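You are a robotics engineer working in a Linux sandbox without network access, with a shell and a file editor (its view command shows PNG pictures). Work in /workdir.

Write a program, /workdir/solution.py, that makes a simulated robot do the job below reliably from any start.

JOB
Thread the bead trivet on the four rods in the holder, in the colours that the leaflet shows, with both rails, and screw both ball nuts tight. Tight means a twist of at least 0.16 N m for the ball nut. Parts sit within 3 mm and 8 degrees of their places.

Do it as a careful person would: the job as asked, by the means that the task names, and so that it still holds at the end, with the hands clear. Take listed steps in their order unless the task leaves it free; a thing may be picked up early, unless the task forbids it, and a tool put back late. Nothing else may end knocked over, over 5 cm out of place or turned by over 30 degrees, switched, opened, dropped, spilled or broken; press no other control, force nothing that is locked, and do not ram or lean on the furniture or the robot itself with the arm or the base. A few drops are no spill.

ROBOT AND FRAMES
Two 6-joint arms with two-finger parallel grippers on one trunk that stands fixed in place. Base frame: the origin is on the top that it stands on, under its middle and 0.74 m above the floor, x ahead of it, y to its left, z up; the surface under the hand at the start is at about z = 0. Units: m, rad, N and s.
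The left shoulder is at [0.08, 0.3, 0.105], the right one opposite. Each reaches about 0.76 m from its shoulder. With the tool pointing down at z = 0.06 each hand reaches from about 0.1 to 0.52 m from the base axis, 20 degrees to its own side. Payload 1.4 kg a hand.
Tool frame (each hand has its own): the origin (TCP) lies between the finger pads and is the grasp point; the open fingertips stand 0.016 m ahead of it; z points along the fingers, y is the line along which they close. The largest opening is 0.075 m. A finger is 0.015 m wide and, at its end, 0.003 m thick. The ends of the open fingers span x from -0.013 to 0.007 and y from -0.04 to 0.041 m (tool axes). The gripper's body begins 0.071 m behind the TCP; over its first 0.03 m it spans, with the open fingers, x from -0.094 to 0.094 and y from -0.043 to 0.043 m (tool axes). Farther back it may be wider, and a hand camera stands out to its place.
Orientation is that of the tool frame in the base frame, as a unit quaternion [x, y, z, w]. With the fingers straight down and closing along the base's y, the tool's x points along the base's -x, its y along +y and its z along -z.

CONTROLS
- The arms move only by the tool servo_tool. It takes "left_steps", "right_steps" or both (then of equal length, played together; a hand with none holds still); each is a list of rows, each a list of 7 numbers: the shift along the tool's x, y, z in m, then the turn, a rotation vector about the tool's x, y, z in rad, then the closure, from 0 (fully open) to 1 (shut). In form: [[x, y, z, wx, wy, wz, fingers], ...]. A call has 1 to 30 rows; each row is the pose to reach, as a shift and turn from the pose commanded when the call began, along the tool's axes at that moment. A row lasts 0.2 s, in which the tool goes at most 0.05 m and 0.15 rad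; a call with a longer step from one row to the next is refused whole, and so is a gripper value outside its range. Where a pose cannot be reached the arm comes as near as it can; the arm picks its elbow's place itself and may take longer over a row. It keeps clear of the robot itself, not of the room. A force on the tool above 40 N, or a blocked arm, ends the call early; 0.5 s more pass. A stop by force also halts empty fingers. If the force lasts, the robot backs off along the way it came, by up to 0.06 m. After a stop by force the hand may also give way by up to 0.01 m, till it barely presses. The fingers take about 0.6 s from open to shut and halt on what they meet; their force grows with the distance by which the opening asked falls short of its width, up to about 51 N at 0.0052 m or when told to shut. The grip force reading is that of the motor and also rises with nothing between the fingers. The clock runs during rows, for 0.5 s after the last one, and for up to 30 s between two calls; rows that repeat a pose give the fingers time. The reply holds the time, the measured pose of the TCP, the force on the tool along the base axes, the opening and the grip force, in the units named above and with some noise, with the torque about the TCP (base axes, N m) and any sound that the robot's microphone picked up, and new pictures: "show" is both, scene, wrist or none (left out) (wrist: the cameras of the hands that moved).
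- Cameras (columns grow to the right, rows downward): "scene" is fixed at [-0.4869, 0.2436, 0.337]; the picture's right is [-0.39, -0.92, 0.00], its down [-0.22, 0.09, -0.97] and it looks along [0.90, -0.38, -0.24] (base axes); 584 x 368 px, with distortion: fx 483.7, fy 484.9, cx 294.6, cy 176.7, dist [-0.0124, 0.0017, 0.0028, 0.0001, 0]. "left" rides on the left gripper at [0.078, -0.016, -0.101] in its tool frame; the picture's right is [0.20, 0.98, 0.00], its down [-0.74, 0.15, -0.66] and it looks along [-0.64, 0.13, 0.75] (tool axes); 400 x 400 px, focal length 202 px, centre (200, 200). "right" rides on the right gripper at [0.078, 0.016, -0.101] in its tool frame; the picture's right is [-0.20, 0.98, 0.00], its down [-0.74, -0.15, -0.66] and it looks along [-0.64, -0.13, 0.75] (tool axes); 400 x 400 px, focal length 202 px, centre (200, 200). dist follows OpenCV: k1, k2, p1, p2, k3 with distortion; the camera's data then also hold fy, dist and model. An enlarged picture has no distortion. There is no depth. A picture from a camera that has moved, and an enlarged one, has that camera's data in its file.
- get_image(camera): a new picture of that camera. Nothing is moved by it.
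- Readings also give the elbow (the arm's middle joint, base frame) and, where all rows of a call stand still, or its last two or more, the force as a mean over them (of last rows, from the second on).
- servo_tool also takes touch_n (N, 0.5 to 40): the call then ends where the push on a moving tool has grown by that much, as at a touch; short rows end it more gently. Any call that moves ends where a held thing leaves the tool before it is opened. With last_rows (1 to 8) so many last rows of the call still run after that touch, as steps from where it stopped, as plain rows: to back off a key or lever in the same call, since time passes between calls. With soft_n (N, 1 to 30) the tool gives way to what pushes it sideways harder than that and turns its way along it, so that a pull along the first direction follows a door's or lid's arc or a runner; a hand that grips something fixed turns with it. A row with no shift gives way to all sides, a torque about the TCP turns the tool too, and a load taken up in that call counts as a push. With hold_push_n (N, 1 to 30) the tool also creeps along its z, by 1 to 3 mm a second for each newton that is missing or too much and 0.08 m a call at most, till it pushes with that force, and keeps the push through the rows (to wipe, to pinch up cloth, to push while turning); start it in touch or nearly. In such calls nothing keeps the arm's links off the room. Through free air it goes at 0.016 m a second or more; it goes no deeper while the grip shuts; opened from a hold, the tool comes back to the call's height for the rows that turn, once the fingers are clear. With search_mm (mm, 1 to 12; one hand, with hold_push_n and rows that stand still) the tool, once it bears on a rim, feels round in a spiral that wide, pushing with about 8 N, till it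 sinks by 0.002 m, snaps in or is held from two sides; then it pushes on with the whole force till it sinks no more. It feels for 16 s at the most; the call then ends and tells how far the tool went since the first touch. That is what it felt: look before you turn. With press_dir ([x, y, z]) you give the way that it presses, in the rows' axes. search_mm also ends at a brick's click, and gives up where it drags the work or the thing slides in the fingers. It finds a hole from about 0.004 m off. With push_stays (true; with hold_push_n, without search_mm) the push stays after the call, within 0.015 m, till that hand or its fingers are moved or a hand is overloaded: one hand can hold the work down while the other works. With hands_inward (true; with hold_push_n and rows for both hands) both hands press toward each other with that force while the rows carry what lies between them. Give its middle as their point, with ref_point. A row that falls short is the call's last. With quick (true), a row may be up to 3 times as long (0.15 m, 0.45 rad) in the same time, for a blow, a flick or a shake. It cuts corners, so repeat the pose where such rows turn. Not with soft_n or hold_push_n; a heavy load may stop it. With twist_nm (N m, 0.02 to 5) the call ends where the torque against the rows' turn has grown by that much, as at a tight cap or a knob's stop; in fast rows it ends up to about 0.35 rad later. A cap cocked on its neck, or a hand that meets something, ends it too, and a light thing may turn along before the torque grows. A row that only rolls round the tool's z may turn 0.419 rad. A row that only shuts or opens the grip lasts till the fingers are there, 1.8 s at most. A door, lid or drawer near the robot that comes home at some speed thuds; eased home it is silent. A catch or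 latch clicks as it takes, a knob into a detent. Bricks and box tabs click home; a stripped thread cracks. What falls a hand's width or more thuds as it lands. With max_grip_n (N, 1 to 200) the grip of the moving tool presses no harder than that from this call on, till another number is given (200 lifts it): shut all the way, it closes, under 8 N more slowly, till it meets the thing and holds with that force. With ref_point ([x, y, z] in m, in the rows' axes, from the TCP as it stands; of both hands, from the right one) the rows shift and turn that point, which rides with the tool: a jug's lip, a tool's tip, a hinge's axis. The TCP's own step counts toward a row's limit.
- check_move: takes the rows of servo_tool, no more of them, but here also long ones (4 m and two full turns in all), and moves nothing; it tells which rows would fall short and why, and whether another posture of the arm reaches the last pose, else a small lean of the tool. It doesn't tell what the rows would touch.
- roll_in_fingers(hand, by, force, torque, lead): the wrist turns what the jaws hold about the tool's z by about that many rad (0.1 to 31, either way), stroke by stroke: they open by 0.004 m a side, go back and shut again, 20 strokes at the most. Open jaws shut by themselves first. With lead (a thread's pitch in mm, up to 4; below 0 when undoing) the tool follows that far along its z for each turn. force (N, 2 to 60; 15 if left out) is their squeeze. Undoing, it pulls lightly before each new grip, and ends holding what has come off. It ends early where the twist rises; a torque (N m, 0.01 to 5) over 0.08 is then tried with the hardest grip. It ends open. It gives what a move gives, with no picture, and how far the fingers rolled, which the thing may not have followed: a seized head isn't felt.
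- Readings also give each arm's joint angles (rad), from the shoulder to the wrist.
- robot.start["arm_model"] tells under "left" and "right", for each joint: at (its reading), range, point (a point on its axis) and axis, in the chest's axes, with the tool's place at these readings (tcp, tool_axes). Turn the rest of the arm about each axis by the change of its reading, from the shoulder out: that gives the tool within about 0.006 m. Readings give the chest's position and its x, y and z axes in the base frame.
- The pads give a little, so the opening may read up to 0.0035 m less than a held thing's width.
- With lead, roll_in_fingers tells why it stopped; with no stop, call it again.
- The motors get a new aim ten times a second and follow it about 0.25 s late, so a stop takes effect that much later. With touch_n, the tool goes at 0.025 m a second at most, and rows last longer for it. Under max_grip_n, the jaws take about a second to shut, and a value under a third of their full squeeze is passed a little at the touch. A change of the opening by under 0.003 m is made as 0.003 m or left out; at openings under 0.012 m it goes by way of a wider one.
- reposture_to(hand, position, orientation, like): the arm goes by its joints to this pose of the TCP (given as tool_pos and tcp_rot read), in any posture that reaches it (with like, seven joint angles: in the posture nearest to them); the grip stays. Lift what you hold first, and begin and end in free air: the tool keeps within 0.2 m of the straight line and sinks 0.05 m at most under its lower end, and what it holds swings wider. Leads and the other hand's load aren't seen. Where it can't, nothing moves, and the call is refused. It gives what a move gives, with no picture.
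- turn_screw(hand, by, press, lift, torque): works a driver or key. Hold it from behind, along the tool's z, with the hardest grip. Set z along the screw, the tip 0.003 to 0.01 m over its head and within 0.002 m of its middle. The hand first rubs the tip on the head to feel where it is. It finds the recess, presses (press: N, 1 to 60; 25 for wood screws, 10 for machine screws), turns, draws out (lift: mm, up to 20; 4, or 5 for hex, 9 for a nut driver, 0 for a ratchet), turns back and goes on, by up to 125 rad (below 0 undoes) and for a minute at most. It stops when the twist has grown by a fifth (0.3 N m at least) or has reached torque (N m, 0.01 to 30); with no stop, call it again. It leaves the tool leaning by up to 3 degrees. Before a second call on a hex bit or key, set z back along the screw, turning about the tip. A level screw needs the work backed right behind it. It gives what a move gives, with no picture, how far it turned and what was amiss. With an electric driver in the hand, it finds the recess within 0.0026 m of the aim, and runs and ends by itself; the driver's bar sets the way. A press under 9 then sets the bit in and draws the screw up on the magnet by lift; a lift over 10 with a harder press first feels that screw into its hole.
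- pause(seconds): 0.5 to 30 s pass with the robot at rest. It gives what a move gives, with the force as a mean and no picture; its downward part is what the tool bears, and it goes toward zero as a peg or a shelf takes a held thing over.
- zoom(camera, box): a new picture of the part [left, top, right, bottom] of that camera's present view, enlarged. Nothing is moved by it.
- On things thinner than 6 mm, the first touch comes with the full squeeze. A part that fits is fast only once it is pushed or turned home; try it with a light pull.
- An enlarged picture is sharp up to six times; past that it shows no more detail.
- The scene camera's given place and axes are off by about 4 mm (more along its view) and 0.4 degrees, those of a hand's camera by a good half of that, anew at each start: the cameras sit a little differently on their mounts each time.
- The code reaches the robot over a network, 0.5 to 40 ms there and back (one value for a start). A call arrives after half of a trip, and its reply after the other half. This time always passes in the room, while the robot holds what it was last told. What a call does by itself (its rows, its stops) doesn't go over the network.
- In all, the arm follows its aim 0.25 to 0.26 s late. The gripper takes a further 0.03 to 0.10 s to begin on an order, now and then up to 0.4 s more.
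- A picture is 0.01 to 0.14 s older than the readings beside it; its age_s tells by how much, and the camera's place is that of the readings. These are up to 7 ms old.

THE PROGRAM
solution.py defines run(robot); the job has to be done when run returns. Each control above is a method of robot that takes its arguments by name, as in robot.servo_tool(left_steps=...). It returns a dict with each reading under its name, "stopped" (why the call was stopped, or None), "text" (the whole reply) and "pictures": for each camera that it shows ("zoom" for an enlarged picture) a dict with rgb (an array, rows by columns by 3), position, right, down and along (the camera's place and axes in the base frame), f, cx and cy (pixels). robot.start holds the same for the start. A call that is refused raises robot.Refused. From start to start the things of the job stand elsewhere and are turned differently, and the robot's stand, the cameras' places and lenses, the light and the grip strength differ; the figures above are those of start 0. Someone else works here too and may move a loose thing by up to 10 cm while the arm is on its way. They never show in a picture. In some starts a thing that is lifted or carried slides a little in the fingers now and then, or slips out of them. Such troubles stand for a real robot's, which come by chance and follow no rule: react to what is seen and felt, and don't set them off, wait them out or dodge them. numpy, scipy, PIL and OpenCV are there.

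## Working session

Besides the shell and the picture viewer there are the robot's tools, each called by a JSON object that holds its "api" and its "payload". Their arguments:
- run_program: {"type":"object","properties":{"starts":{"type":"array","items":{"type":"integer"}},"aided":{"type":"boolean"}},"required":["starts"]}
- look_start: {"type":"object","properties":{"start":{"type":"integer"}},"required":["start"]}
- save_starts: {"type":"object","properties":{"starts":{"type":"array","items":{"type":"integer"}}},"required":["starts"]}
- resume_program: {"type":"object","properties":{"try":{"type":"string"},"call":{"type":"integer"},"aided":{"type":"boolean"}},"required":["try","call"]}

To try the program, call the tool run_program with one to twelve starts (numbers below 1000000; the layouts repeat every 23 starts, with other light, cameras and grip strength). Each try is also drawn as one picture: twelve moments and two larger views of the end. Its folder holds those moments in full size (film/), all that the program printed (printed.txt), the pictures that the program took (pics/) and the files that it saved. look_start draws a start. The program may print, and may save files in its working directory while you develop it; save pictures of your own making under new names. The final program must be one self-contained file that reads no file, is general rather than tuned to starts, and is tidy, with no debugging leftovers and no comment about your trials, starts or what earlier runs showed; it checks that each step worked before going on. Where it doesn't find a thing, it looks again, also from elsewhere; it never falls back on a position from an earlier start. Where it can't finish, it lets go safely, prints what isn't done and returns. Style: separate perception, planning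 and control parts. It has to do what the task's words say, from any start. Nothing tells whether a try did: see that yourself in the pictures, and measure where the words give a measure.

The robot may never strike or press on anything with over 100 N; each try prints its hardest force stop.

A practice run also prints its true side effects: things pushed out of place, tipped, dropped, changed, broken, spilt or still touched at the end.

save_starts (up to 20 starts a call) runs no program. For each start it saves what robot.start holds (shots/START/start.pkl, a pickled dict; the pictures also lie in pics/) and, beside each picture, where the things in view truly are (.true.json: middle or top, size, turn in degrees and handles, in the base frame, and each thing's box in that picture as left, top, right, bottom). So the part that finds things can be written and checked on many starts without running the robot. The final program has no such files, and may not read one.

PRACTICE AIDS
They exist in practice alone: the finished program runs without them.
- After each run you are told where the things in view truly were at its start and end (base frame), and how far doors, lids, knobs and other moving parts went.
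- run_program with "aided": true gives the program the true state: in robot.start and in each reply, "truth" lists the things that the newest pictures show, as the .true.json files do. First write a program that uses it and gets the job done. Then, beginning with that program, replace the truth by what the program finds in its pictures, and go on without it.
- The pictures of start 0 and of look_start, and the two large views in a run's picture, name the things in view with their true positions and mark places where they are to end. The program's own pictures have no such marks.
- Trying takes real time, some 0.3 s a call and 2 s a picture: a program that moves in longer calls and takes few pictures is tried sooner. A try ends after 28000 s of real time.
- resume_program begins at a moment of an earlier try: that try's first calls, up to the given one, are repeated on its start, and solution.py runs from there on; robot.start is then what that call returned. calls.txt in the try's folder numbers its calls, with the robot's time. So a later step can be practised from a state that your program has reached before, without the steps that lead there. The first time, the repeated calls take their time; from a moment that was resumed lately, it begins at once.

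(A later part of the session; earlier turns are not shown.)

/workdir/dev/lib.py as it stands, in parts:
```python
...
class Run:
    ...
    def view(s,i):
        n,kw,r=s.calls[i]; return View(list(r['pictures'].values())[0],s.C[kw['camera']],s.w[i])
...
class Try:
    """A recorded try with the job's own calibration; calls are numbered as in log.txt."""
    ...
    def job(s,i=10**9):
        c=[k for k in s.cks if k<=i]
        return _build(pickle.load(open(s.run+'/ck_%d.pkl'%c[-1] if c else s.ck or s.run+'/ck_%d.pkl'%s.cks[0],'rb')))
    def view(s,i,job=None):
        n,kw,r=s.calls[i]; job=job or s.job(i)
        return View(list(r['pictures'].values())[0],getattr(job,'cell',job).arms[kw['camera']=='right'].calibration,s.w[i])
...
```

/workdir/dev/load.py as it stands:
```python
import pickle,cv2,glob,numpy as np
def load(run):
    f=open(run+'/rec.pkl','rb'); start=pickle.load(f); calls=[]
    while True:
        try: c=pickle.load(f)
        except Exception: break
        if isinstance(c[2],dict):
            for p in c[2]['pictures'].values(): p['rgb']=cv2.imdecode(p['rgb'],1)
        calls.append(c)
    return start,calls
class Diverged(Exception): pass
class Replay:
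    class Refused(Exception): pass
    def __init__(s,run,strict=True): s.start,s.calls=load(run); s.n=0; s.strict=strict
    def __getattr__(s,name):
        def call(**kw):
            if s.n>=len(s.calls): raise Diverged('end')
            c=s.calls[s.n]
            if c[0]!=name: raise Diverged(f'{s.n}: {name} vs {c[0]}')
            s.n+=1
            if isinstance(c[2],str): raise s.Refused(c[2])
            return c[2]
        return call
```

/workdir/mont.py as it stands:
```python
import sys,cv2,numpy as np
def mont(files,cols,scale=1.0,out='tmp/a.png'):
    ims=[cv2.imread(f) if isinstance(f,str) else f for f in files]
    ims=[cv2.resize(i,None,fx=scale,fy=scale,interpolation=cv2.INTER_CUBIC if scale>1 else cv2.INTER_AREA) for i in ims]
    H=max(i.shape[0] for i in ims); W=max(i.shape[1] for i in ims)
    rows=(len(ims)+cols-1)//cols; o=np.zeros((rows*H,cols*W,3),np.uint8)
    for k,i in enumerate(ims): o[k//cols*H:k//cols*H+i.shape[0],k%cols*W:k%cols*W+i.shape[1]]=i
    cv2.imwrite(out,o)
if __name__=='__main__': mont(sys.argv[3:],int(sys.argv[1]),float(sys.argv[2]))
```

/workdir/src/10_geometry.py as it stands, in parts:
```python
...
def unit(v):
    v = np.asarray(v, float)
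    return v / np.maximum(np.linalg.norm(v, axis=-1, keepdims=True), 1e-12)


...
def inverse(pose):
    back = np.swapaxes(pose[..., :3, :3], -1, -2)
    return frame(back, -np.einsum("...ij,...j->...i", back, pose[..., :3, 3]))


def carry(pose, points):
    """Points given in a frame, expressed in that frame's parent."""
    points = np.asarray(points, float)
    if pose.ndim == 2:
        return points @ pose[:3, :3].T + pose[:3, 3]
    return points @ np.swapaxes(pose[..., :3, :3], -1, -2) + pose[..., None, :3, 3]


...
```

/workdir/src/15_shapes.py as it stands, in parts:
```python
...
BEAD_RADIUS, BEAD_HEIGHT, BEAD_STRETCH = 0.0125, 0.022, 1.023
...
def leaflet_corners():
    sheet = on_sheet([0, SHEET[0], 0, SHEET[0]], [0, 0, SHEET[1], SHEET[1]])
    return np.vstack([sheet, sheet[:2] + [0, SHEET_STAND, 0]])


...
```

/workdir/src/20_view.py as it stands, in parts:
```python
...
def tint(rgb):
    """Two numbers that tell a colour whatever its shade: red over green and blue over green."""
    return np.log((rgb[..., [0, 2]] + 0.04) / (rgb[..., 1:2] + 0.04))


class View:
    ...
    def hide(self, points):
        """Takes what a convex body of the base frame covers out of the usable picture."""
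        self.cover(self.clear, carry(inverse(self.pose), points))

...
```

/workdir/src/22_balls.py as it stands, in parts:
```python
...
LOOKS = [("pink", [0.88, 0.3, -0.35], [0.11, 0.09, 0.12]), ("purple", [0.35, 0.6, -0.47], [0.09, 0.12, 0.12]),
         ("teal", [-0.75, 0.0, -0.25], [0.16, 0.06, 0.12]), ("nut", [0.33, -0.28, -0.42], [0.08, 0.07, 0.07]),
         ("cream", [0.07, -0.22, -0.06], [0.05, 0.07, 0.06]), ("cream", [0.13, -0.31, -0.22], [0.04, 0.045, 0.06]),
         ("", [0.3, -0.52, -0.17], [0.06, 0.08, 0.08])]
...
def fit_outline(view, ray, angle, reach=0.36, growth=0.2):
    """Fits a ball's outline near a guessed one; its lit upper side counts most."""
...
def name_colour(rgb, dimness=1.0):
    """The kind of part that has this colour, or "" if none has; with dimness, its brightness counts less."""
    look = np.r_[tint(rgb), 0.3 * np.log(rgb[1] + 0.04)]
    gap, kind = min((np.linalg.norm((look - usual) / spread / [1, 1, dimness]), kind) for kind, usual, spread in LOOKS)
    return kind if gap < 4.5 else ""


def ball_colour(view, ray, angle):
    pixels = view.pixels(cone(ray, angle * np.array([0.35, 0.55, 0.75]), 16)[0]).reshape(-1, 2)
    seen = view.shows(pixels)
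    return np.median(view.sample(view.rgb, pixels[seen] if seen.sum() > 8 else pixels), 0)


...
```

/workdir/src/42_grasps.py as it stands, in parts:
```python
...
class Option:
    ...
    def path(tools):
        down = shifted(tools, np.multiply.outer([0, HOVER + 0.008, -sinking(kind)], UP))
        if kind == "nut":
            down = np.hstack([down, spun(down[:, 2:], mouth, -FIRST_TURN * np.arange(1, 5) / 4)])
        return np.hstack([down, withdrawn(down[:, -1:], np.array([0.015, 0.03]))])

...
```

```bash
cd /workdir && cat dev/lib.py dev/rec.py exp/*.py | head -330; cat tmp/plan_all.py tmp/d4.py
```

```text
import glob,sys,json,time,pickle
import os
if os.path.exists("/workdir/tmp/a.png"): os.remove("/workdir/tmp/a.png")
sys.path.insert(0,'/workdir/dev')
from load import *
from mont import mont
for _f in sorted(glob.glob('/workdir/src/*.py')): exec(compile(open(_f).read(),_f,'exec'))
def note(*w): pass
def checkpoint(j): pass
np.set_printoptions(precision=4,suppress=True,linewidth=170)
SURVEYS=sorted(glob.glob('/workdir/runs/009_*')+glob.glob('/workdir/runs/010_*'),key=lambda s:int(s.split('start')[1]))
def truth(start,name='trivet bead'):
    B=set()
    for f in glob.glob(f'/workdir/shots/{start%23}/pics/*.true.json'):
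        for t in json.load(open(f))['things']:
            if name in t['name']: B.add(tuple(t['centre'])+(t['yaw'],))
    return np.array(sorted(B)).reshape(-1,4)
def cals(s):
    out={}
    for side in ['left','right']:
        T=frame(Rotation.from_quat(s[side+'_tcp_rot']).as_matrix(),s[side+'_tool_pos'])
        out[side]=Calibration(Chain(s['arm_model'][side],np.array(s['chest position'])),inverse(T)@camera_pose(s['pictures'][side]))
    return out
def survey(run):
    s,calls=load(run); C=cals(s); V={'left':[],'right':[]}
    for n,kw,r in calls:
        if n in('get_image','zoom'):
            V[kw['camera']].append(View(list(r['pictures'].values())[0],C[kw['camera']],0.075))
    return C,V
def bgr(v,k=1): return cv2.resize((v.rgb[:,:,::-1]*255).astype(np.uint8),None,fx=k,fy=k,interpolation=cv2.INTER_CUBIC)
def drawball(im,b,k=1,col=(0,0,255),txt=None):
    uv=b.view.pixels(cone(b.ray,[b.angle],32)[0])[:,0]*k-.5
    cv2.polylines(im,[(uv*16).astype(np.int32)],True,col,1,cv2.LINE_AA,4)
    if txt: cv2.putText(im,txt,tuple(uv.max(0).astype(int)),0,0.35,(255,0,0),1)
def calibrated(run):
    C,V=survey(run); cal=pickle.load(open(run+'/cal.pkl','rb'))
    for side,c in C.items():
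        c.values=cal[side]
        for v in V[side]: v.pose=c.camera(v.joints)
    return C,V
def drawedges(im,v,pose,edges,k=1,col=(0,0,255)):
    e=edges(carry(inverse(pose),v.pose[:3,3]))
    for u in v.project(carry(pose,e[:,:3]))*k-.5:
        if abs(u).max()<5000: cv2.circle(im,tuple((u*16).round().astype(int)),12,col,-1,cv2.LINE_AA,4)
def build_scene(run):
    import os
    C,V=calibrated(run); views=V['left']+V['right']
    if os.path.exists(run+'/scene.pkl'):
        H,L,P=pickle.load(open(run+'/scene.pkl','rb')); return C,V,Scene(H,L,[Part(*p) for p in P])
    L=find_standing(LEAFLET_PATTERN,views)[0][1]; H=find_standing(HOLDER_PATTERN,views)[0][1]
    for v in views: v.hide(carry(L,leaflet_corners()))
    P=[('rail',T) for s,T in find_standing(RAIL_PATTERN,views)[:2]]
    G=group([b for v in views for b in find_balls(v) if abs(b.excess)<.15],.03)
    for k in COLOURS+('nut',):
        for g in sorted([g for g in G if g[0].kind==k],key=lambda g:-sum(b.support/b.distance**2 for b in g))[:2 if k=='nut' else 4]:
            P.append((k,frame(None,g[0].place-middle_of(k))))
    pickle.dump((H,L,P),open(run+'/scene.pkl','wb')); return C,V,Scene(H,L,[Part(*p) for p in P])
def tilt_of(g): return int(round(np.degrees(np.arctan2(inverse(g.hold)[0,2],-inverse(g.hold)[2,2]))))
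class Run:
    """Views of a recorded run, with the survey's calibration."""
    def __init__(s,run):
        import os
        s.start,s.calls=load(run); s.C=cals(s.start); s.V={}; w={'left':.075,'right':.075}; s.w={}
        for i,(n,kw,r) in enumerate(s.calls):
            if not isinstance(r,dict): continue
            for k in w: w[k]=r.get(k+'_width',w[k])
            if n in('get_image','zoom') and kw['camera']!='scene': s.w[i]=w[kw['camera']]
        if os.path.exists(run+'/cal.pkl'):
            for k,v in pickle.load(open(run+'/cal.pkl','rb')).items(): s.C[k].values=v
        else:
            calibrate(list(s.C.values()),[b for i in sorted(s.w)[:20] for b in find_balls(s.view(i))]); pickle.dump({k:c.values for k,c in s.C.items()},open(run+'/cal.pkl','wb'))
    def view(s,i):
        n,kw,r=s.calls[i]; return View(list(r['pictures'].values())[0],s.C[kw['camera']],s.w[i])
    def holder(s,run):
        if not os.path.exists(run+'/holder.pkl'):
            pickle.dump(find_standing(HOLDER_PATTERN,[s.view(i) for i in sorted(s.w)[:24]])[0][1],open(run+'/holder.pkl','wb'))
        return pickle.load(open(run+'/holder.pkl','rb'))

def _build(x):
    if isinstance(x, tuple) and len(x) == 2 and isinstance(x[1], dict):
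        o = object.__new__(globals()[x[0]]); o.__dict__.update({k: _build(v) for k, v in x[1].items()})
        if x[0] == 'Arm': o.chain = o.calibration.chain
        return o
    return [_build(v) for v in x] if isinstance(x, list) else x
class Try:
    """A recorded try with the job's own calibration; calls are numbered as in log.txt."""
    def __init__(s,run,ck=None):
        s.run=run; s.start,calls=load(run); n0=s.start.get('first_call',0); s.calls={n0+1+i:c for i,c in enumerate(calls)}
        s.cks=sorted(int(f.split('ck_')[1][:-4]) for f in glob.glob(run+'/ck_*.pkl')); s.ck=ck
        s.w={}; w={'left':s.start.get('left_width',.075),'right':s.start.get('right_width',.075)}
        for i,(n,kw,r) in s.calls.items():
            if not isinstance(r,dict): continue
            for k in w: w[k]=r.get(k+'_width',w[k])
            if n in('get_image','zoom') and kw['camera']!='scene': s.w[i]=w[kw['camera']]
    def job(s,i=10**9):
        c=[k for k in s.cks if k<=i]
        return _build(pickle.load(open(s.run+'/ck_%d.pkl'%c[-1] if c else s.ck or s.run+'/ck_%d.pkl'%s.cks[0],'rb')))
    def view(s,i,job=None):
        n,kw,r=s.calls[i]; job=job or s.job(i)
        return View(list(r['pictures'].values())[0],getattr(job,'cell',job).arms[kw['camera']=='right'].calibration,s.w[i])
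    def joints(s,i,side):
        j=s.job(i); a=getattr(j,'cell',j).arms[side=='right']; a.read(s.calls[i][2]); return a.joints
def commands(T,side,first=None):
    """call -> (commanded joints per row, joints reached)"""
    job=T.job(min(T.calls)); arm=getattr(job,'cell',job).arms[side=='right']; out={}; P=arm.chain.forward(arm.command)
    for i,(n,kw,r) in T.calls.items():
        if not isinstance(r,dict): continue
        if n=='reposture_to' and kw['hand']==side: P=frame(Rotation.from_quat(kw['orientation']).as_matrix(),kw['position'])
        if n=='servo_tool' and side+'_steps' in kw:
            rows=np.array(kw[side+'_steps']); Ps=P@frame(rot(rows[:,3:6]),rows[:,:3]); P=Ps[-1]; arm.read(r); out[i]=(arm.chain.solve(Ps),arm.joints)
    return out

ROWS='pink purple purple pink cream pink pink cream teal cream cream teal purple teal teal purple'.split()
def fake_cell(run):
    C,V,scene=build_scene(run); cell=object.__new__(Workcell); cell.arms=[]
    for side in ('left','right'):
        a=object.__new__(Arm); a.side=side; a.calibration=C[side]; a.chain=C[side].chain; a.load=None; cell.arms.append(a)
    scene.bare=bare_table(V['left']+V['right']); cell.scene=scene; cell.sighted={}; cell.unrest=0; cell.random=np.random.default_rng(0)
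    return cell


# ---------------------------------------------------------------- dev only
import pickle as _pickle, time as _time, traceback as _tb, os as _os
np.set_printoptions(precision=1, suppress=True, linewidth=170)
_LOG = open('log.txt', 'w'); _REC = [None]
def note(*words):
    words = [np.round(w * 1e3) if isinstance(w, np.ndarray) and w.shape == (3,) and 0 < np.abs(w).max() < 0.8 and words[0] in ('==', 'new') else w for w in words]
    print(_REC[0].n if _REC[0] else '', *words, file=_LOG, flush=True)
    if words[0] == '!!':
        print(_REC[0].n if _REC[0] else '', *words)
        if not isinstance(words[1], Setback): _tb.print_exc(file=_LOG)
class Recorder:
    def __init__(self, robot, n=0):
        self._r = robot; self.start = robot.start; self.Refused = robot.Refused; self.n = n; _REC[0] = self
        self._f = open('rec.pkl', 'wb'); _pickle.dump(dict(robot.start, first_call=n), self._f); self._f.flush()
    def __getattr__(self, name):
        def call(**kw):
            try:
                r = getattr(self._r, name)(**kw)
            except self.Refused as e:
                self.n += 1; _pickle.dump((name, kw, str(e)), self._f); self._f.flush(); raise
            self.n += 1; self.last = r
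            if 'heard' in r['text']: note('heard', r['text'].split('heard')[1][:30].strip())
            s = dict(r); s['pictures'] = {k: dict(p, rgb=cv2.imencode('.png', p['rgb'])[1]) for k, p in r.get('pictures', {}).items()}
            _pickle.dump((name, kw, s), self._f); self._f.flush()
            return r
        return call
def _plain(x):
    if isinstance(x, Arm): return ('Arm', {k: _plain(v) for k, v in x.__dict__.items() if k not in ('robot', 'chain')})
    if type(x).__name__ in ('Part', 'Load', 'Scene', 'Calibration', 'Chain', 'Job', 'Workcell'): return (type(x).__name__, {k: _plain(v) for k, v in x.__dict__.items()})
    return [_plain(v) for v in x] if isinstance(x, list) else x
def _build(x):
    if isinstance(x, tuple) and len(x) == 2 and isinstance(x[1], dict):
        o = object.__new__(globals()[x[0]]); o.__dict__.update({k: _build(v) for k, v in x[1].items()})
        if x[0] == 'Arm': o.chain = o.calibration.chain
        return o
    return [_build(v) for v in x] if isinstance(x, list) else x
def checkpoint(job):
    _pickle.dump(_plain(job), open('ck_%d.pkl' % _REC[0].n, 'wb')); note('checkpoint')
def restore(robot, path):
    job = _build(_pickle.load(open(path, 'rb'))); robot = Recorder(robot, int(path.split('ck_')[1][:-4]))
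    for arm in job.cell.arms: arm.robot = robot
    return robot, job
import numpy as np, cv2, pickle
from scipy.spatial.transform import Rotation as Rot
np.set_printoptions(precision=4,suppress=True,linewidth=160)
def rodr(a,t):
    K=np.array([[0,-a[2],a[1]],[a[2],0,-a[0]],[-a[1],a[0],0]])
    return np.eye(3)+np.sin(t)*K+(1-np.cos(t))*K@K
J=[0,1,3,4,5,6]
class Arm:
    def __init__(s,m,chest=(0,0,0.105)):
        s.at=np.array(m['at'])[J]; s.rng=np.array(m['range'])[J]
        s.pt=np.array(m['point'])[J]+chest; a=np.array(m['axis'])[J]; s.ax=a/np.linalg.norm(a,axis=1)[:,None]
        s.tcp=np.array(m['tcp'])+chest; s.R=Rot.from_matrix(np.array(m['tool_axes']).T).as_matrix()
    def fk(s,q,full=False):
        R=np.eye(3); t=np.zeros(3); P=[];A=[]
        for i in range(6):
            P.append(R@s.pt[i]+t); A.append(R@s.ax[i])
            Ri=rodr(s.ax[i],q[i]-s.at[i]); t=R@(s.pt[i]-Ri@s.pt[i])+t; R=R@Ri
        p=R@s.tcp+t; Rt=R@s.R
        if full: return p,Rt,np.array(P),np.array(A)
        return p,Rt
    def ik(s,p,R,q0=None,it=60):
        q=s.at.copy() if q0 is None else np.array(q0,float)
        for k in range(it):
            pp,RR,P,A=s.fk(q,True)
            e=np.r_[p-pp,0.2*Rot.from_matrix(R@RR.T).as_rotvec()]
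            if np.linalg.norm(e)<1e-5: break
            Jm=np.vstack([np.cross(A,pp-P).T,0.2*A.T])
            dq=np.linalg.solve(Jm.T@Jm+1e-5*np.eye(6),Jm.T@e)
            q=q+dq*min(1,0.4/np.abs(dq).max())
        return q,np.linalg.norm(e),np.min(np.minimum(q-s.rng[:,0],s.rng[:,1]-q))
def ori(yaw,tilt,side=0):
    return rodr([0,0,1],np.radians(yaw))@rodr([0,1,0],-np.radians(tilt))@rodr([1,0,0],np.radians(side))@np.diag([-1,1,-1.])
LOG=[]
def dump(): pickle.dump(LOG,open('log.pkl','wb'))
class Hand:
    def __init__(s,robot,side):
        s.r=robot; s.side=side; s.arm=Arm(robot.start['arm_model'][side]); s.upd(robot.start); s.sync(); s.g=0. if s.w>0.07 else 1.
    def sync(s): s.pc=s.p.copy(); s.Rc=s.R.copy()
    def upd(s,r):
        k=s.side+'_'
        s.p=np.array(r[k+'tool_pos']); s.R=Rot.from_quat(r[k+'tcp_rot']).as_matrix(); s.q=np.array(r[k+'joint angles'])[J]
        s.f=np.array(r[k+'force']); s.tq=np.array(r[k+'wrist_torque']); s.w=r[k+'width']; s.gf=r[k+'grip_force']; s.last=r
    def rows(s,poses,**kw):
        for i in range(0,len(poses),30):
            ps=poses[i:i+30]
            rows=[[float(x) for x in np.r_[s.Rc.T@(p-s.pc),Rot.from_matrix(s.Rc.T@R).as_rotvec(),g]] for p,R,g in ps]
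            r=s.r.servo_tool(**{s.side+'_steps':rows},**kw)
            s.pc,s.Rc,s.g=ps[-1]; s.upd(r)
            LOG.append(('move',s.side,s.pc,s.Rc,s.g,{k:v for k,v in r.items() if k!='pictures'}))
            if r['stopped']: print('STOP',r['stopped']); s.sync(); break
        return r
    def line(s,p,R=None,g=None,v=0.04,w=0.12,hold=0,**kw):
        R=s.Rc if R is None else R; g=s.g if g is None else g; p=np.array(p,float)
        rv=Rot.from_matrix(s.Rc.T@R).as_rotvec()
        n=max(1,int(np.ceil(max(np.linalg.norm(p-s.pc)/v,np.linalg.norm(rv)/w))))
        return s.rows([(s.pc+(p-s.pc)*t,s.Rc@Rot.from_rotvec(rv*t).as_matrix(),g) for t in list(np.arange(1,n+1)/n)+[1]*hold],**kw)
    def show(s,tag=''):
        print(tag,'p',s.p,'err mm',(s.p-s.pc)*1e3,'rot err deg',np.degrees(Rot.from_matrix(s.R@s.Rc.T).as_rotvec()).round(2),'f',s.f,'tq',s.tq,'w',s.w,s.gf)
    def pic(s,name,box=None,cam=None):
        cam=cam or s.side
        r=s.r.zoom(camera=cam,box=box) if box is not None else s.r.get_image(camera=cam)
        p=r['pictures']['zoom' if box is not None else cam]
        LOG.append(('pic',cam,name,p,s.p,s.R,s.q,s.w,r.get('truth')))
        cv2.imwrite(name+'.png',p['rgb'][:,:,::-1]); return p


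# dev: no screwing; drops are injected to practise the recovery
_run, _line_up, _pick = run, line_up, pick
_DONE = set()
def screw_down(cell): pass
def _drop(arm):
    note('!!', Setback('injected drop at %s' % (arm.tool[:3, 3] * 1e3)))
    arm.open_to(.05); arm.shut(25); raise Setback('lost')
def line_up(cell, arm, rods, entry):
    n = len(cell.scene.threaded)
    if n in _DROPS and n not in _DONE:
        _DONE.add(n)
        if _DROPS[n]: arm.glide(shifted(arm.tool, _DROPS[n] * UP))
        _drop(arm)
    _line_up(cell, arm, rods, entry)
_DROPS = {2: 0, 5: .04, 8: 0, 12: .02, 18: 0}
def run(robot):
    _run(Recorder(robot))
def run(robot):
    h=Hand(robot,'right'); l=Hand(robot,'left')
    h.line(h.p+[0,0,0.0]); h.show('start')
    h.line([0.36,-0.28,0.22],ori(10,30)); h.show()
    h.line([0.31,-0.12,0.22],ori(36,30)); h.show()
    h.pic('a0'); 
    h.line([0.32,-0.11,0.20],ori(36,30)); h.show()
    h.pic('a1'); h.pic('a2',[100,0,300,200])
    for ax in range(3):
        for d in [1,1,1,1,1,1,-1,-1,-1,-1,-1,-1]:
            e=np.zeros(3); e[ax]=d*0.001
            h.line(h.pc+e); h.show(f'{ax} {d}')
    print(h.last['text'])
    h.pic('s0',cam='scene')
    l.line([0.3,0.2,0.22],ori(-20,30)); l.show()
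    l.line([0.3,0.05,0.22],ori(-50,30)); l.show()
    l.pic('b0')
    dump()
def run(robot):
    h=Hand(robot,'right'); l=Hand(robot,'left')
    n=0
    def at(H,r,az,z,yaw,tilt,side=0):
        b=np.array([0.06,0.3 if H.side=='left' else -0.3,0])
        p=b+[r*np.cos(np.radians(az)),r*np.sin(np.radians(az)),z]
        R=ori(yaw,tilt,side)
        q,e,m=H.arm.ik(p,R,H.q)
        if e>1e-3 or m<0: print('skip',r,az,z,yaw,tilt,side,q); return False
        H.line(p,R,hold=1); return True
    P=[(0.22,0,0.15,0,0),(0.28,0,0.10,0,0),(0.25,0,0.1,40,0),(0.25,0,0.1,-40,0),(0.25,5,0.08,80,0),(0.25,5,0.08,80,20),(0.25,-5,0.08,-80,20),
       (0.2,0,0.12,0,30),(0.22,0,0.1,0,0,20),(0.22,0,0.1,0,0,-20),(0.2,30,0.16,30,5),(0.22,45,0.2,45,20),(0.3,40,0.2,40,30),(0.3,38,0.2,70,30),(0.3,38,0.2,0,30),(0.2,60,0.16,60,5),(0.34,25,0.2,90,40),(0.2,20,0.2,20,20)]
    for H,sg in((h,1),(l,-1)):
        for k,a in enumerate(P):
            a=list(a)+[0]
            if at(H,a[0],a[1]*sg,a[2],a[3]*sg,a[4],a[5]*sg): H.pic(f'{H.side[0]}{k}')
        at(H,0.2,0,0.17,0,10)
    at(h,0.33,38,0.19,38,30)
    h.pic('z0');
    for k,b in enumerate([[130,110,200,180],[190,110,260,180],[120,0,270,150]]): h.pic(f'z{k+1}',b)
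    at(h,0.27,5,0.17,5,10)
    at(h,0.27,5,0.06,5,10); h.pic('z4'); h.pic('z5',[150,100,250,200])
    h.line(h.pc,g=1,hold=3); h.pic('z6'); h.pic('z7',[150,130,250,230])
    dump()
def run(robot):
    h=Hand(robot,'right'); l=Hand(robot,'left')
    def at(H,r,az,z,yaw,tilt,side=0,g=None):
        b=np.array([0.06,0.3 if H.side=='left' else -0.3,0])
        p=b+[r*np.cos(np.radians(az)),r*np.sin(np.radians(az)),z]
        R=ori(yaw,tilt,side)
        q,e,m=H.arm.ik(p,R,H.q)
        if e>1e-3 or m<0: print('skip',r,az,z,yaw,tilt,side,q); return False
        H.line(p,R,g=g,hold=1); return True
    def zz(H,name,X,size):
        p=H.pic(name)
        d=np.array(X)-p['position']; u=d@p['right']/(d@p['along'])*p['f']+200; v=d@p['down']/(d@p['along'])*p['f']+200
        u=np.clip(u,size/2,400-size/2); v=np.clip(v,size/2,400-size/2)
        H.pic(name+'z',[int(u-size/2),int(v-size/2),int(u+size/2),int(v+size/2)])
    C=[0.345,-0.085,0.05]
    at(l,0.2,0,0.17,0,10); at(h,0.2,0,0.2,0,20)
    at(h,0.3,38,0.2,38,25); zz(h,'h0',C,190)
    at(h,0.3,42,0.19,0,20); zz(h,'h1',C,190)
    at(h,0.3,25,0.19,70,20); zz(h,'h2',C,190)
    at(h,0.2,25,0.2,25,20)
    at(h,0.3,0,0.12,0,15); at(h,0.38,7,0.07,7,15); zz(h,'rail',[0.42,-0.25,0.01],170)
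    at(h,0.5,-3,0.06,-3,25); zz(h,'nut',[0.585,-0.34,0.01],100)
    at(h,0.3,0,0.15,0,20); at(h,0.2,0,0.2,0,20)
    at(l,0.2,-40,0.2,-40,20)
    at(l,0.4,-55,0.2,-50,30); zz(l,'h3',C,190)
    at(l,0.25,-55,0.2,-50,30); zz(l,'h4',C,120)
    at(l,0.25,-25,0.2,-15,30); l.pic('leaf0')
    at(l,0.18,-60,0.2,-90,40)
    at(h,0.28,52,0.17,0,0,g=0.66); zz(l,'g0',h.p+[0,0,0.06],200)
    LOG.append(('pose','g0',h.p,h.R,h.w))
    at(h,0.28,52,0.17,90,0,g=0.66); zz(l,'g1',h.p+[0,0,0.06],200)
    LOG.append(('pose','g1',h.p,h.R,h.w))
    at(h,0.28,52,0.17,90,0,g=0.0); zz(l,'g2',h.p+[0,0,0.06],200)
    LOG.append(('pose','g2',h.p,h.R,h.w))
    dump()
def run(robot):
    h=Hand(robot,'right'); l=Hand(robot,'left')
    sc=robot.start['pictures']['scene']
    def zz(name,X,size):
        p=sc; d=np.array(X)-p['position']; u=d@p['right']/(d@p['along'])*p['f']+p['cx']; v=d@p['down']/(d@p['along'])*p['f']+p['cy']
        h.pic(name,[int(u-size*.8),int(v-size/2),int(u+size*.8),int(v+size/2)],cam='scene')
    h.line([0.3,-0.35,0.15],ori(0,0)); 
import sys; sys.path.insert(0,'/workdir/dev')
from lib import *
for run in SURVEYS[int(sys.argv[1])::2]:
    cell=fake_cell(run); sc=cell.scene; out=[]; t0=time.time(); tmax=0
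    for kind,rods in assembly_steps(ROWS):
        for rep in range(3):
            t=time.time()
            parts=[p for p in sc.loose if p.kind==kind]
            onto=ways_onto(cell.spaces,sc,kind,rods)
            moves=direct_moves(cell.spaces,parts,onto) or relay_moves(cell.spaces,sc,parts,onto)
            tmax=max(tmax,time.time()-t)
            if not moves: out.append(kind+':NONE'); break
            m=cell.choose(moves,''); sc.loose.remove(m.part)
            if m.direct:
                o=rod_options(cell.space(m.arm),sc.holder,kind,rods,[Grip(m.take.grip.hold,m.take.grip.hold)])
                out.append('%s%s%d/%.0f'%(kind[:2],m.arm.side[0].upper(),tilt_of(m.take.grip),m.cost)); break
            t=time.time()
            ch=resting_grips(Load(kind,m.take.grip.hold))
            handy=handy_spots(cell.spaces,sc,kind,ways_onto(cell.spaces,sc,kind,rods))
            o=put_options(cell.space(m.arm),kind,handy,ch); tmax=max(tmax,time.time()-t)
            if not o: out.append('NOPUT'); break
            put=cell.choose(o,''); sc.loose.append(Part(kind,put.part)); out.append('(%s%s %.0f)'%(kind[:2],m.arm.side[0].upper(),m.cost))
        sc.threaded.append((kind,rods))
        if kind=='nut':
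            st=nut_strokes(cell.spaces,sc.holder@sc.stack()[-1].pose)
            if st: s=cell.choose(st,''); out.append('[%s %d %.0f]'%(s.arm.side,tilt_of(s),np.degrees(s.first-s.last)))
            else: out.append('[NOSTROKE]')
    print(run.split('_')[-1],'%.0fs max %.1f'%(time.time()-t0,tmax),' '.join(out),flush=True)
import sys; sys.path.insert(0,'/workdir/dev')
from lib import *
np.set_printoptions(precision=3,suppress=True)
T=Try('runs/024_start10'); job=T.job(727); cell=job.cell; sc=cell.scene
rail=[p for p in sc.loose if p.kind=='rail'][0]; print(rail.place, np.degrees(heading(rail.pose[:3,0])), sc.leaflet[:3,3], np.degrees(heading(sc.leaflet[:3,0])))
arm=cell.arms[1]; print(arm.chain.foot, arm.chain.links, arm.chain.tool, arm.chain.limits); sp=cell.space(arm,[rail]); print(sp.wall, sp.back, rail.place@sp.back)
for tilt in (20,30,35,40,45,50):
  for lean in (-35,-28,-21,-14,0,14,21,28,35):
    for skew in (-22,0,22):
      for off in (-.045,0,.045):
        tools=stances(rail)@inverse(pinched('rail',tilt,lean,skew,off))
        q=arm.calibration.joints(withdrawn(tools[:,None],np.array([0,.5,1])*STANDOFF)); sl=arm.chain.slack(q).min(1)
        for k in np.nonzero(sl>0.05)[0]: print(tilt,lean,skew,off,k,round(sl[k],2),sp.clearance(q[k],.04,fingertips=.02))
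ims=[]
for i in range(727,766):
    if isinstance(T.calls[i][2],dict):
        for p in T.calls[i][2]['pictures'].values():
            if T.calls[i][1]['camera']=='right':
                im=p['rgb'][:,:,::-1].copy(); cv2.putText(im,str(i),(5,25),0,.9,(0,0,255),2); ims.append(im)
mont(ims,4,.9)
```

```bash
cd /workdir && cat > tmp/d11.py <<'E'
import sys; sys.path.insert(0,'/workdir/dev')
from lib import *
np.set_printoptions(precision=3,suppress=True)
for run,i,p in (('023_start15',481,(182,142)),('024_start3',503,(212,57)),('024_start3',644,(215,54)),('024_start16',114,(226,-109)),('024_start16',155,(260,-152)),('024_start5',251,(616,-365)),('024_start5',366,(634,-218)),('024_start1',925,(336,20)),('024_start10',183,(171,14)),('024_start13',452,(150,-9)),('024_start1',863,(411,-16)),('024_start16',792,(682,-252))):
    T=Try('runs/'+run); job=T.job(i); sc=job.cell.scene; v=T.view(i,job); v.hide(carry(sc.leaflet,leaflet_corners()))
    P=np.r_[np.array(p)/1e3,.015]
    near=min(sc.loose,key=lambda q:np.linalg.norm(q.middle-P))
    local=carry(inverse(v.pose),P); ray=unit(local); ang=np.arcsin(BEAD_RADIUS/np.linalg.norm(local))
    b=fit_outline(v,ray,ang)
    if b is None: print(run,i,None); continue
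    rgb=ball_colour(v,b.ray,b.angle); look=np.r_[tint(rgb),0.3*np.log(rgb[1]+.04)]
    print(run,i,near.kind,'|',b.kind,'sup %.2f exc %.2f'%(b.support,b.excess),(b.place-P)*1e3,look,[name_colour(rgb,d) for d in (1,2,3)], sorted((round(float(np.linalg.norm((look-u)/s)),1),k) for k,u,s in LOOKS)[:2])
E
python3 tmp/d11.py
```

```text
023_start15 481 cream | cream sup 0.95 exc 0.02 [2.293 1.91  0.   ] [ 0.089 -0.286 -0.184] ['cream', 'cream', 'cream'] [(1.3, 'cream'), (2.3, 'cream')]
024_start3 503 purple | purple sup 0.66 exc 0.01 [ 0.596  1.041 -0.   ] [ 0.321  0.586 -0.557] ['purple', 'purple', 'purple'] [(0.8, 'purple'), (6.2, 'pink')]
024_start3 644 purple | purple sup 0.60 exc -0.02 [-1.867  5.077  0.   ] [ 0.309  0.561 -0.546] ['purple', 'purple', 'purple'] [(0.8, 'purple'), (6.2, 'pink')]
024_start16 114 purple | purple sup 0.59 exc -0.01 [-1.897 -6.458  0.   ] [ 0.267  0.383 -0.469] ['purple', 'purple', 'purple'] [(2.0, 'purple'), (5.7, 'pink')]
024_start16 155 purple | purple sup 0.57 exc -0.02 [-1.919 -6.574  0.   ] [ 0.242  0.349 -0.488] ['purple', 'purple', 'purple'] [(2.4, 'purple'), (5.9, 'pink')]
024_start5 251 pink | nut sup 0.17 exc 0.12 [ 3.155 -2.524 -3.8  ] [ 0.159 -0.201 -0.397] ['nut', 'nut', 'nut'] [(2.4, 'nut'), (3.9, 'cream')]
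024_start5 366 rail | cream sup 0.09 exc -0.09 [-0.868  3.066  0.   ] [-0.09  -0.095 -0.019] ['cream', 'cream', 'cream'] [(3.7, 'cream'), (4.8, 'teal')]
024_start1 925 nut | nut sup 0.52 exc 0.02 [ -2.978 -11.612  -3.8  ] [ 0.208 -0.248 -0.5  ] ['nut', 'nut', 'nut'] [(2.0, 'nut'), (5.2, 'cream')]
024_start10 183 cream | teal sup 0.08 exc -0.15 [-2.416 -1.059  0.   ] [-0.07   0.03  -0.336] ['teal', 'teal', 'teal'] [(4.3, 'teal'), (6.5, 'cream')]
024_start13 452 cream | nut sup 0.12 exc -0.18 [-2.338  1.655 -3.8  ] [ 0.204 -0.297 -0.409] ['nut', 'nut', 'nut'] [(1.6, 'nut'), (3.7, 'cream')]
024_start1 863 nut |  sup 0.24 exc -0.11 [-5.211 -2.788  0.   ] [-0.107 -0.168 -0.29 ] ['', 'cream', 'cream'] [(4.9, 'teal'), (5.3, 'cream')]
024_start16 792 rail |  sup 0.17 exc -0.23 [-12.882  -1.155   0.   ] [-0.026 -0.201 -0.31 ] ['', 'cream', 'cream'] [(4.6, 'cream'), (4.8, 'cream')]
```

```bash
cd /workdir && cat src/28_edges* src/27_axes*
```

```text
# ---------------------------------------------------------------- exact poses from edges
# An edge point is a row of seven numbers: its place, the edge's direction and how far it is trusted.

def line(start, end, count, trust=1.0):
    start, end = np.array(start, float), np.array(end, float)
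    shares = (np.arange(count)[:, None] + 0.5) / count
    return np.c_[start + shares * (end - start), np.tile(unit(end - start), (count, 1)), np.full(count, trust)]


def loop(points, trust=1.0):
    return np.c_[points, unit(np.roll(points, -1, 0) - np.roll(points, 1, 0)), np.full(len(points), trust)]


def circle(middle, radius, count):
    return loop(middle + radius * np.c_[ring(count), np.zeros(count)])


def rim(size, height, spacing, eye=None, near=False):
    """The level edges of a box at one height: all four, or only those near or far from the eye."""
    edges = [np.zeros((0, 7))]
    for axis, sign in ((0, -1), (0, 1), (1, -1), (1, 1)):
        middle, run = np.array([0.0, 0.0, height]), np.eye(3)[1 - axis] * (size[1 - axis] / 2 - 0.002)
        middle[axis] = sign * size[axis] / 2
        if eye is None or (sign * eye[axis] > size[axis] / 2) == near:
            edges.append(line(middle - run, middle + run, max(5, int(size[1 - axis] / spacing))))
    return np.vstack(edges)


def ball_edges(kind, eye, count=72):
    """The outline of a bead or nut: a ball, a little drawn out along its hole and flat at the ends."""
    middle, radius = middle_of(kind), width_of(kind) / 2
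    stretch = np.array([1.0, 1.0, stretch_of(kind)])
    sight = (eye - middle) / stretch
    share = radius / np.linalg.norm(sight)
    first = unit(np.cross(sight, [1e-3, 0.0, 1.0]))
    spokes = ring(count) @ np.array([first, np.cross(unit(sight), first)])
    points = radius * (share * unit(sight) + np.sqrt(max(1 - share ** 2, 0.0)) * spokes)
    height = np.clip(points[:, 2], -middle[2] / stretch[2], (height_of(kind) - middle[2]) / stretch[2])
    across = unit(points[:, :2]) * np.sqrt(np.maximum(radius ** 2 - height ** 2, 0.0))[:, None]
    return loop(middle + np.c_[across, height] * stretch)


def rail_edges(eye):
    holes = [circle([x, 0, RAIL[2]], RAIL_HOLE, 12) for x in ROD_TIPS[:, 0]]
    return np.vstack([rim(RAIL, RAIL[2], 0.004), rim(RAIL, 0.0, 0.008, eye, near=True)] + holes)


def part_edges(kind, eye):
    return rail_edges(eye) if kind == "rail" else ball_edges(kind, eye)


def holder_edges(stack, eye):
    """The edges of the holder, its rods and the parts on them that show from the eye's place."""
    edges = [rim(PLATE, PLATE[2], 0.006, eye), rim(PLATE, PLATE_FOOT, 0.006, eye, near=True),
             rim(RAIL, SOCKET[2], 0.006)]
    edges += [circle(SCREW * [sign, 1, 1], SCREW_RADIUS, 12) for sign in (-1, 1)]
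    for tip in ROD_TIPS:
        away = unit((tip - eye) * [1, 1, 0])
        for side in np.outer([-1, 1], np.cross(UP, away)) * ROD_RADIUS:
            edges.append(line(tip + side - 0.003 * UP, tip + side - 0.033 * UP, 10))
            edges.append(line(tip + side - 0.033 * UP, tip * [1, 1, 0] + side + 0.03 * UP, 12, 0.7))
        top = circle(tip, TIP_RADIUS, 24)
        edges.append(top[(top[:, :3] - tip) @ away > 0.7 * TIP_RADIUS])
    for part in stack:
        own = eye - part.place
        loose = rim(RAIL, RAIL[2], 0.006) if part.kind == "rail" else ball_edges(part.kind, own, 16)
        edges.append(np.c_[loose[:, :3] + part.place, loose[:, 3:6], np.full(len(loose), 0.15)])
    edges = np.vstack(edges)
    return edges[~hidden(stack, edges[:, :3], eye)]


def hidden(stack, points, eye):
    """Which points of the holder's frame lie behind or inside its rods, its socket or the stack."""
    sight, slack = eye - points, 0.0003
    covered = behind_box(points, sight, box_corners(SOCKET - 2 * slack))
    for tip in ROD_TIPS:
        share = np.clip(((tip - points) * sight)[:, :2].sum(1) / (sight[:, :2] ** 2).sum(1), 0, 1)
        nearest = points + share[:, None] * sight - tip
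        covered |= (np.hypot(*nearest[:, :2].T) < ROD_RADIUS - slack) & (nearest[:, 2] < -slack)
    for part in stack:
        if part.kind == "rail":
            covered |= behind_box(points, sight, box_corners(RAIL - 2 * slack, slack) + part.place)
        else:
            covered |= behind_ball(points, sight, part.middle, width_of(part.kind) / 2 - slack)
    return covered


def behind_ball(points, sight, middle, radius):
    share = np.clip(((middle - points) * sight).sum(1) / (sight ** 2).sum(1), 0, 1)
    return np.linalg.norm(points + share[:, None] * sight - middle, axis=1) < radius


def behind_box(points, sight, box):
    shares = (np.array([box.min(0), box.max(0)])[:, None] - points) / np.where(sight == 0, 1e-9, sight)
    return np.maximum(shares.min(0).max(1), 0) < np.minimum(shares.max(0).min(1), 1)


def edge_profiles(view, pose, edges, reach):
    """For each visible edge point: edge strength across it, its motion in pixels per twist, its trust."""
    placed = inverse(view.pose) @ pose
    points, tangents = edges[:, :3], edges[:, 3:6]
    pixels = view.pixels(carry(placed, points))
    along = unit(view.pixels(carry(placed, points + 1e-4 * tangents)) - pixels)
    normals = along[:, ::-1] * [1, -1]
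    moved = view.pixels(carry(np.array([nudged(placed, 1e-5 * axis) for axis in np.eye(6)]), points))
    motion = np.einsum("kni,ni->nk", moved - pixels, normals) / 1e-5
    seen = view.shows(pixels) & (carry(placed, points)[:, 2] > 0.02)
    offsets = np.arange(-reach * 3, reach * 3 + 1) / 3
    probes = pixels[seen, None] + offsets[:, None] * normals[seen, None]
    colours = np.array([view.sample(view.lab, probes + k * along[seen, None]) for k in (-2, -1, 0, 1, 2)])
    across = np.linalg.norm(ndimage.gaussian_filter1d(colours.mean(0), 1.8, 1, 1, mode="nearest"), axis=2) * 3
    lengthwise = np.linalg.norm(ndimage.gaussian_filter1d(colours[4] - colours[0], 1.8, 1), axis=2) / 4
    return np.maximum(across - lengthwise, 0) * view.shows(probes), motion[seen], edges[seen, 6]


@dataclass
class Fit:
    """A fitted pose, the share of its visible edges that were found, their number and its covariance."""
    pose: np.ndarray
    support: float
    count: int
    covariance: np.ndarray

    def doubt(self, point):
        """How far off a point of the body may be."""
        motion = np.hstack([np.cross(point, np.eye(3)), np.eye(3)])
        return np.sqrt(np.linalg.eigvalsh(motion @ self.covariance @ motion.T).max())


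def fit_edges(views, edges, pose, spread):
    """Fits a body's pose to its edges in the views; spread is how far off it may be, as twists."""
    def profiles(reach):
        now = nudged(pose, scale @ state)
        parts = [edge_profiles(v, now, edges(carry(inverse(now), v.pose[:3, 3])), reach) for v in views]
        strength, motion, trust = (np.concatenate(column) for column in zip(*parts))
        return strength, motion @ scale, trust

    scale = spread if np.ndim(spread) == 2 else np.diag(spread)[:, np.nonzero(spread)[0]]
    random, state = np.random.default_rng(0), np.zeros(scale.shape[1])
    for width in (1.2, 0.4):
        strength, motion, trust = profiles(40)
        if len(motion) < 12:
            return Fit(pose, 0.0, 0, scale @ scale.T)
        votes = np.sqrt(np.minimum(strength, 12.0))
        middle, cloud = np.zeros_like(state), width * np.eye(len(state))
        for blur in (9.0, 6.0, 4.0, 3.0, 2.0, 1.0):
            tries = middle + random.standard_normal((1500, len(state))) @ cloud
            tries[0] = middle
            cells = np.clip(np.round(tries @ motion.T * 3).astype(int) + 120, 0, 240)
            score = ndimage.gaussian_filter1d(votes, blur, 1)[np.arange(len(motion)), cells].mean(1)
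            best = tries[np.argsort(0.01 * ((state + tries) ** 2).sum(1) - score)[:40]]
            middle, cloud = best[:5].mean(0), np.linalg.cholesky(np.cov(best.T) + 1e-6 * np.eye(len(state))).T
        state = state + middle
    for reach in (9, 6, 5):
        strength, motion, trust = profiles(4)
        offsets, height = crest(strength, 12, reach)
        offsets, step = offsets / 3, np.zeros_like(state)
        sharp = trust * np.minimum(height / 3.0, 1.0) * (np.abs(offsets) < (reach - 1) / 3)
        for _ in range(4):
            weights = sharp / (1 + ((offsets - motion @ step) / 0.6) ** 2) / 0.6 ** 2
            normal = motion.T @ (motion * weights[:, None]) + np.eye(len(state))
            step = np.linalg.solve(normal, motion.T @ (weights * offsets) - state)
        state = state + step
    found = (height > 1.0) & (np.abs(offsets - motion @ step) < 0.9)
    return Fit(nudged(pose, scale @ state), trust @ found / max(trust.sum(), 1.0), len(motion),
               scale @ np.linalg.inv(normal) @ scale.T)


# ---------------------------------------------------------------- which way a ball's hole points

def spread_directions(count):
    height, turn = 1 - (2 * np.arange(count) + 1) / count, np.arange(count) * np.pi * (3 - np.sqrt(5))
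    return np.c_[np.sqrt(1 - height ** 2)[:, None] * np.c_[np.cos(turn), np.sin(turn)], height]


DIRECTIONS = spread_directions(5000)


def outline_votes(view, kind, middle):
    """For each direction of the hole, how well the ball's drawn-out shape and flat ends fit its outline."""
    radius, stretch = width_of(kind) / 2, stretch_of(kind)
    heights = np.linspace(-middle_of(kind)[2], height_of(kind) - middle_of(kind)[2], 80)
    widths = np.sqrt(np.maximum(radius ** 2 - (heights / stretch) ** 2, 0.0))
    slopes = np.linspace(-1, 1, 201)
    bulges = (np.outer(np.sqrt(1 - slopes ** 2), widths) + np.outer(slopes, heights)).max(1) - radius
    local = carry(inverse(view.pose), middle)
    ray, distance = unit(local), np.linalg.norm(local)
    steps = np.arange(-75, 76) * 0.00004
    directions, across = cone(ray, np.arcsin((radius + steps) / distance), BEARINGS)
    pixels = view.pixels(directions)
    colours = ndimage.gaussian_filter(view.sample(view.lab, pixels), (0.3, 3.0, 0), order=(0, 1, 0), mode="nearest")
    seen = view.shows(pixels[:, len(steps) // 2])
    found = crest(np.linalg.norm(colours, axis=2), len(steps) // 2, 68)[0][seen] * 0.00004
    normals = (across - ray * radius / distance)[seen] @ view.pose[:3, :3].T
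    errors = found - np.interp(DIRECTIONS @ normals.T, slopes, bulges)
    design, weights = np.c_[ring(BEARINGS), np.ones(BEARINGS)][seen], np.ones_like(errors)
    for scale in (0.0006, 0.0003, 0.00015, 0.00015):
        normal = np.einsum("nb,bi,bj->nij", weights, design, design) + 0.01 * np.eye(3)
        left = errors - np.linalg.solve(normal, ((weights * errors) @ design)[..., None])[..., 0] @ design.T
        weights = 1 / (1 + (left / scale) ** 2)
    return weights.sum(1) / BEARINGS


def mouth_votes(view, kind, middle):
    """For each direction of the hole, how much darker than its rim the picture is where its mouth would be."""
    sight = unit(view.pose[:3, 3] - middle)
    facing = DIRECTIONS @ sight
    ends = -DIRECTIONS if kind == "nut" else DIRECTIONS * np.sign(facing)[:, None]
    shade = np.log(cv2.GaussianBlur(view.rgb.max(2), (0, 0), 1.0) + 0.03)
    first = unit(np.cross(ends, sight + 1e-4))
    spokes = ring(16) @ np.stack([first, np.cross(ends, first)], -2)
    inside, rim = (view.sample(shade, view.project(middle + depth * ends[:, None] + radius * spokes))
                   for radius, depth in ((0.0027, 0.0102), (0.0045, 0.0105)))
    contrast = np.sort(np.tanh((rim - inside) / 0.25), 1)[:, :12].mean(1)
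    return (contrast - 0.3) * np.clip((ends @ sight - 0.15) / 0.2, 0, 1)


def hole_axis(view, kind, pose):
    """The direction from a ball's underside to its top; in doubt, one near that of the given pose."""
    middle = carry(pose, middle_of(kind))
    votes = outline_votes(view, kind, middle) + mouth_votes(view, kind, middle)
    votes += 0.12 * np.clip((DIRECTIONS @ pose[:3, 2] - 0.5) / 0.3, 0, 1)
    near = DIRECTIONS @ DIRECTIONS[votes.argmax()] > 0.98
    return unit(np.exp((votes[near] - votes.max()) / 0.03) @ DIRECTIONS[near])


def tipped(kind, pose, axis):
    """A ball's pose, turned about its middle till its hole points along the axis."""
    turn = rot(unit(np.cross(pose[:3, 2], axis)) * angle_between(pose[:3, 2], axis))
    return frame(turn @ pose[:3, :3], carry(pose, middle_of(kind))) @ frame(None, -middle_of(kind))
```

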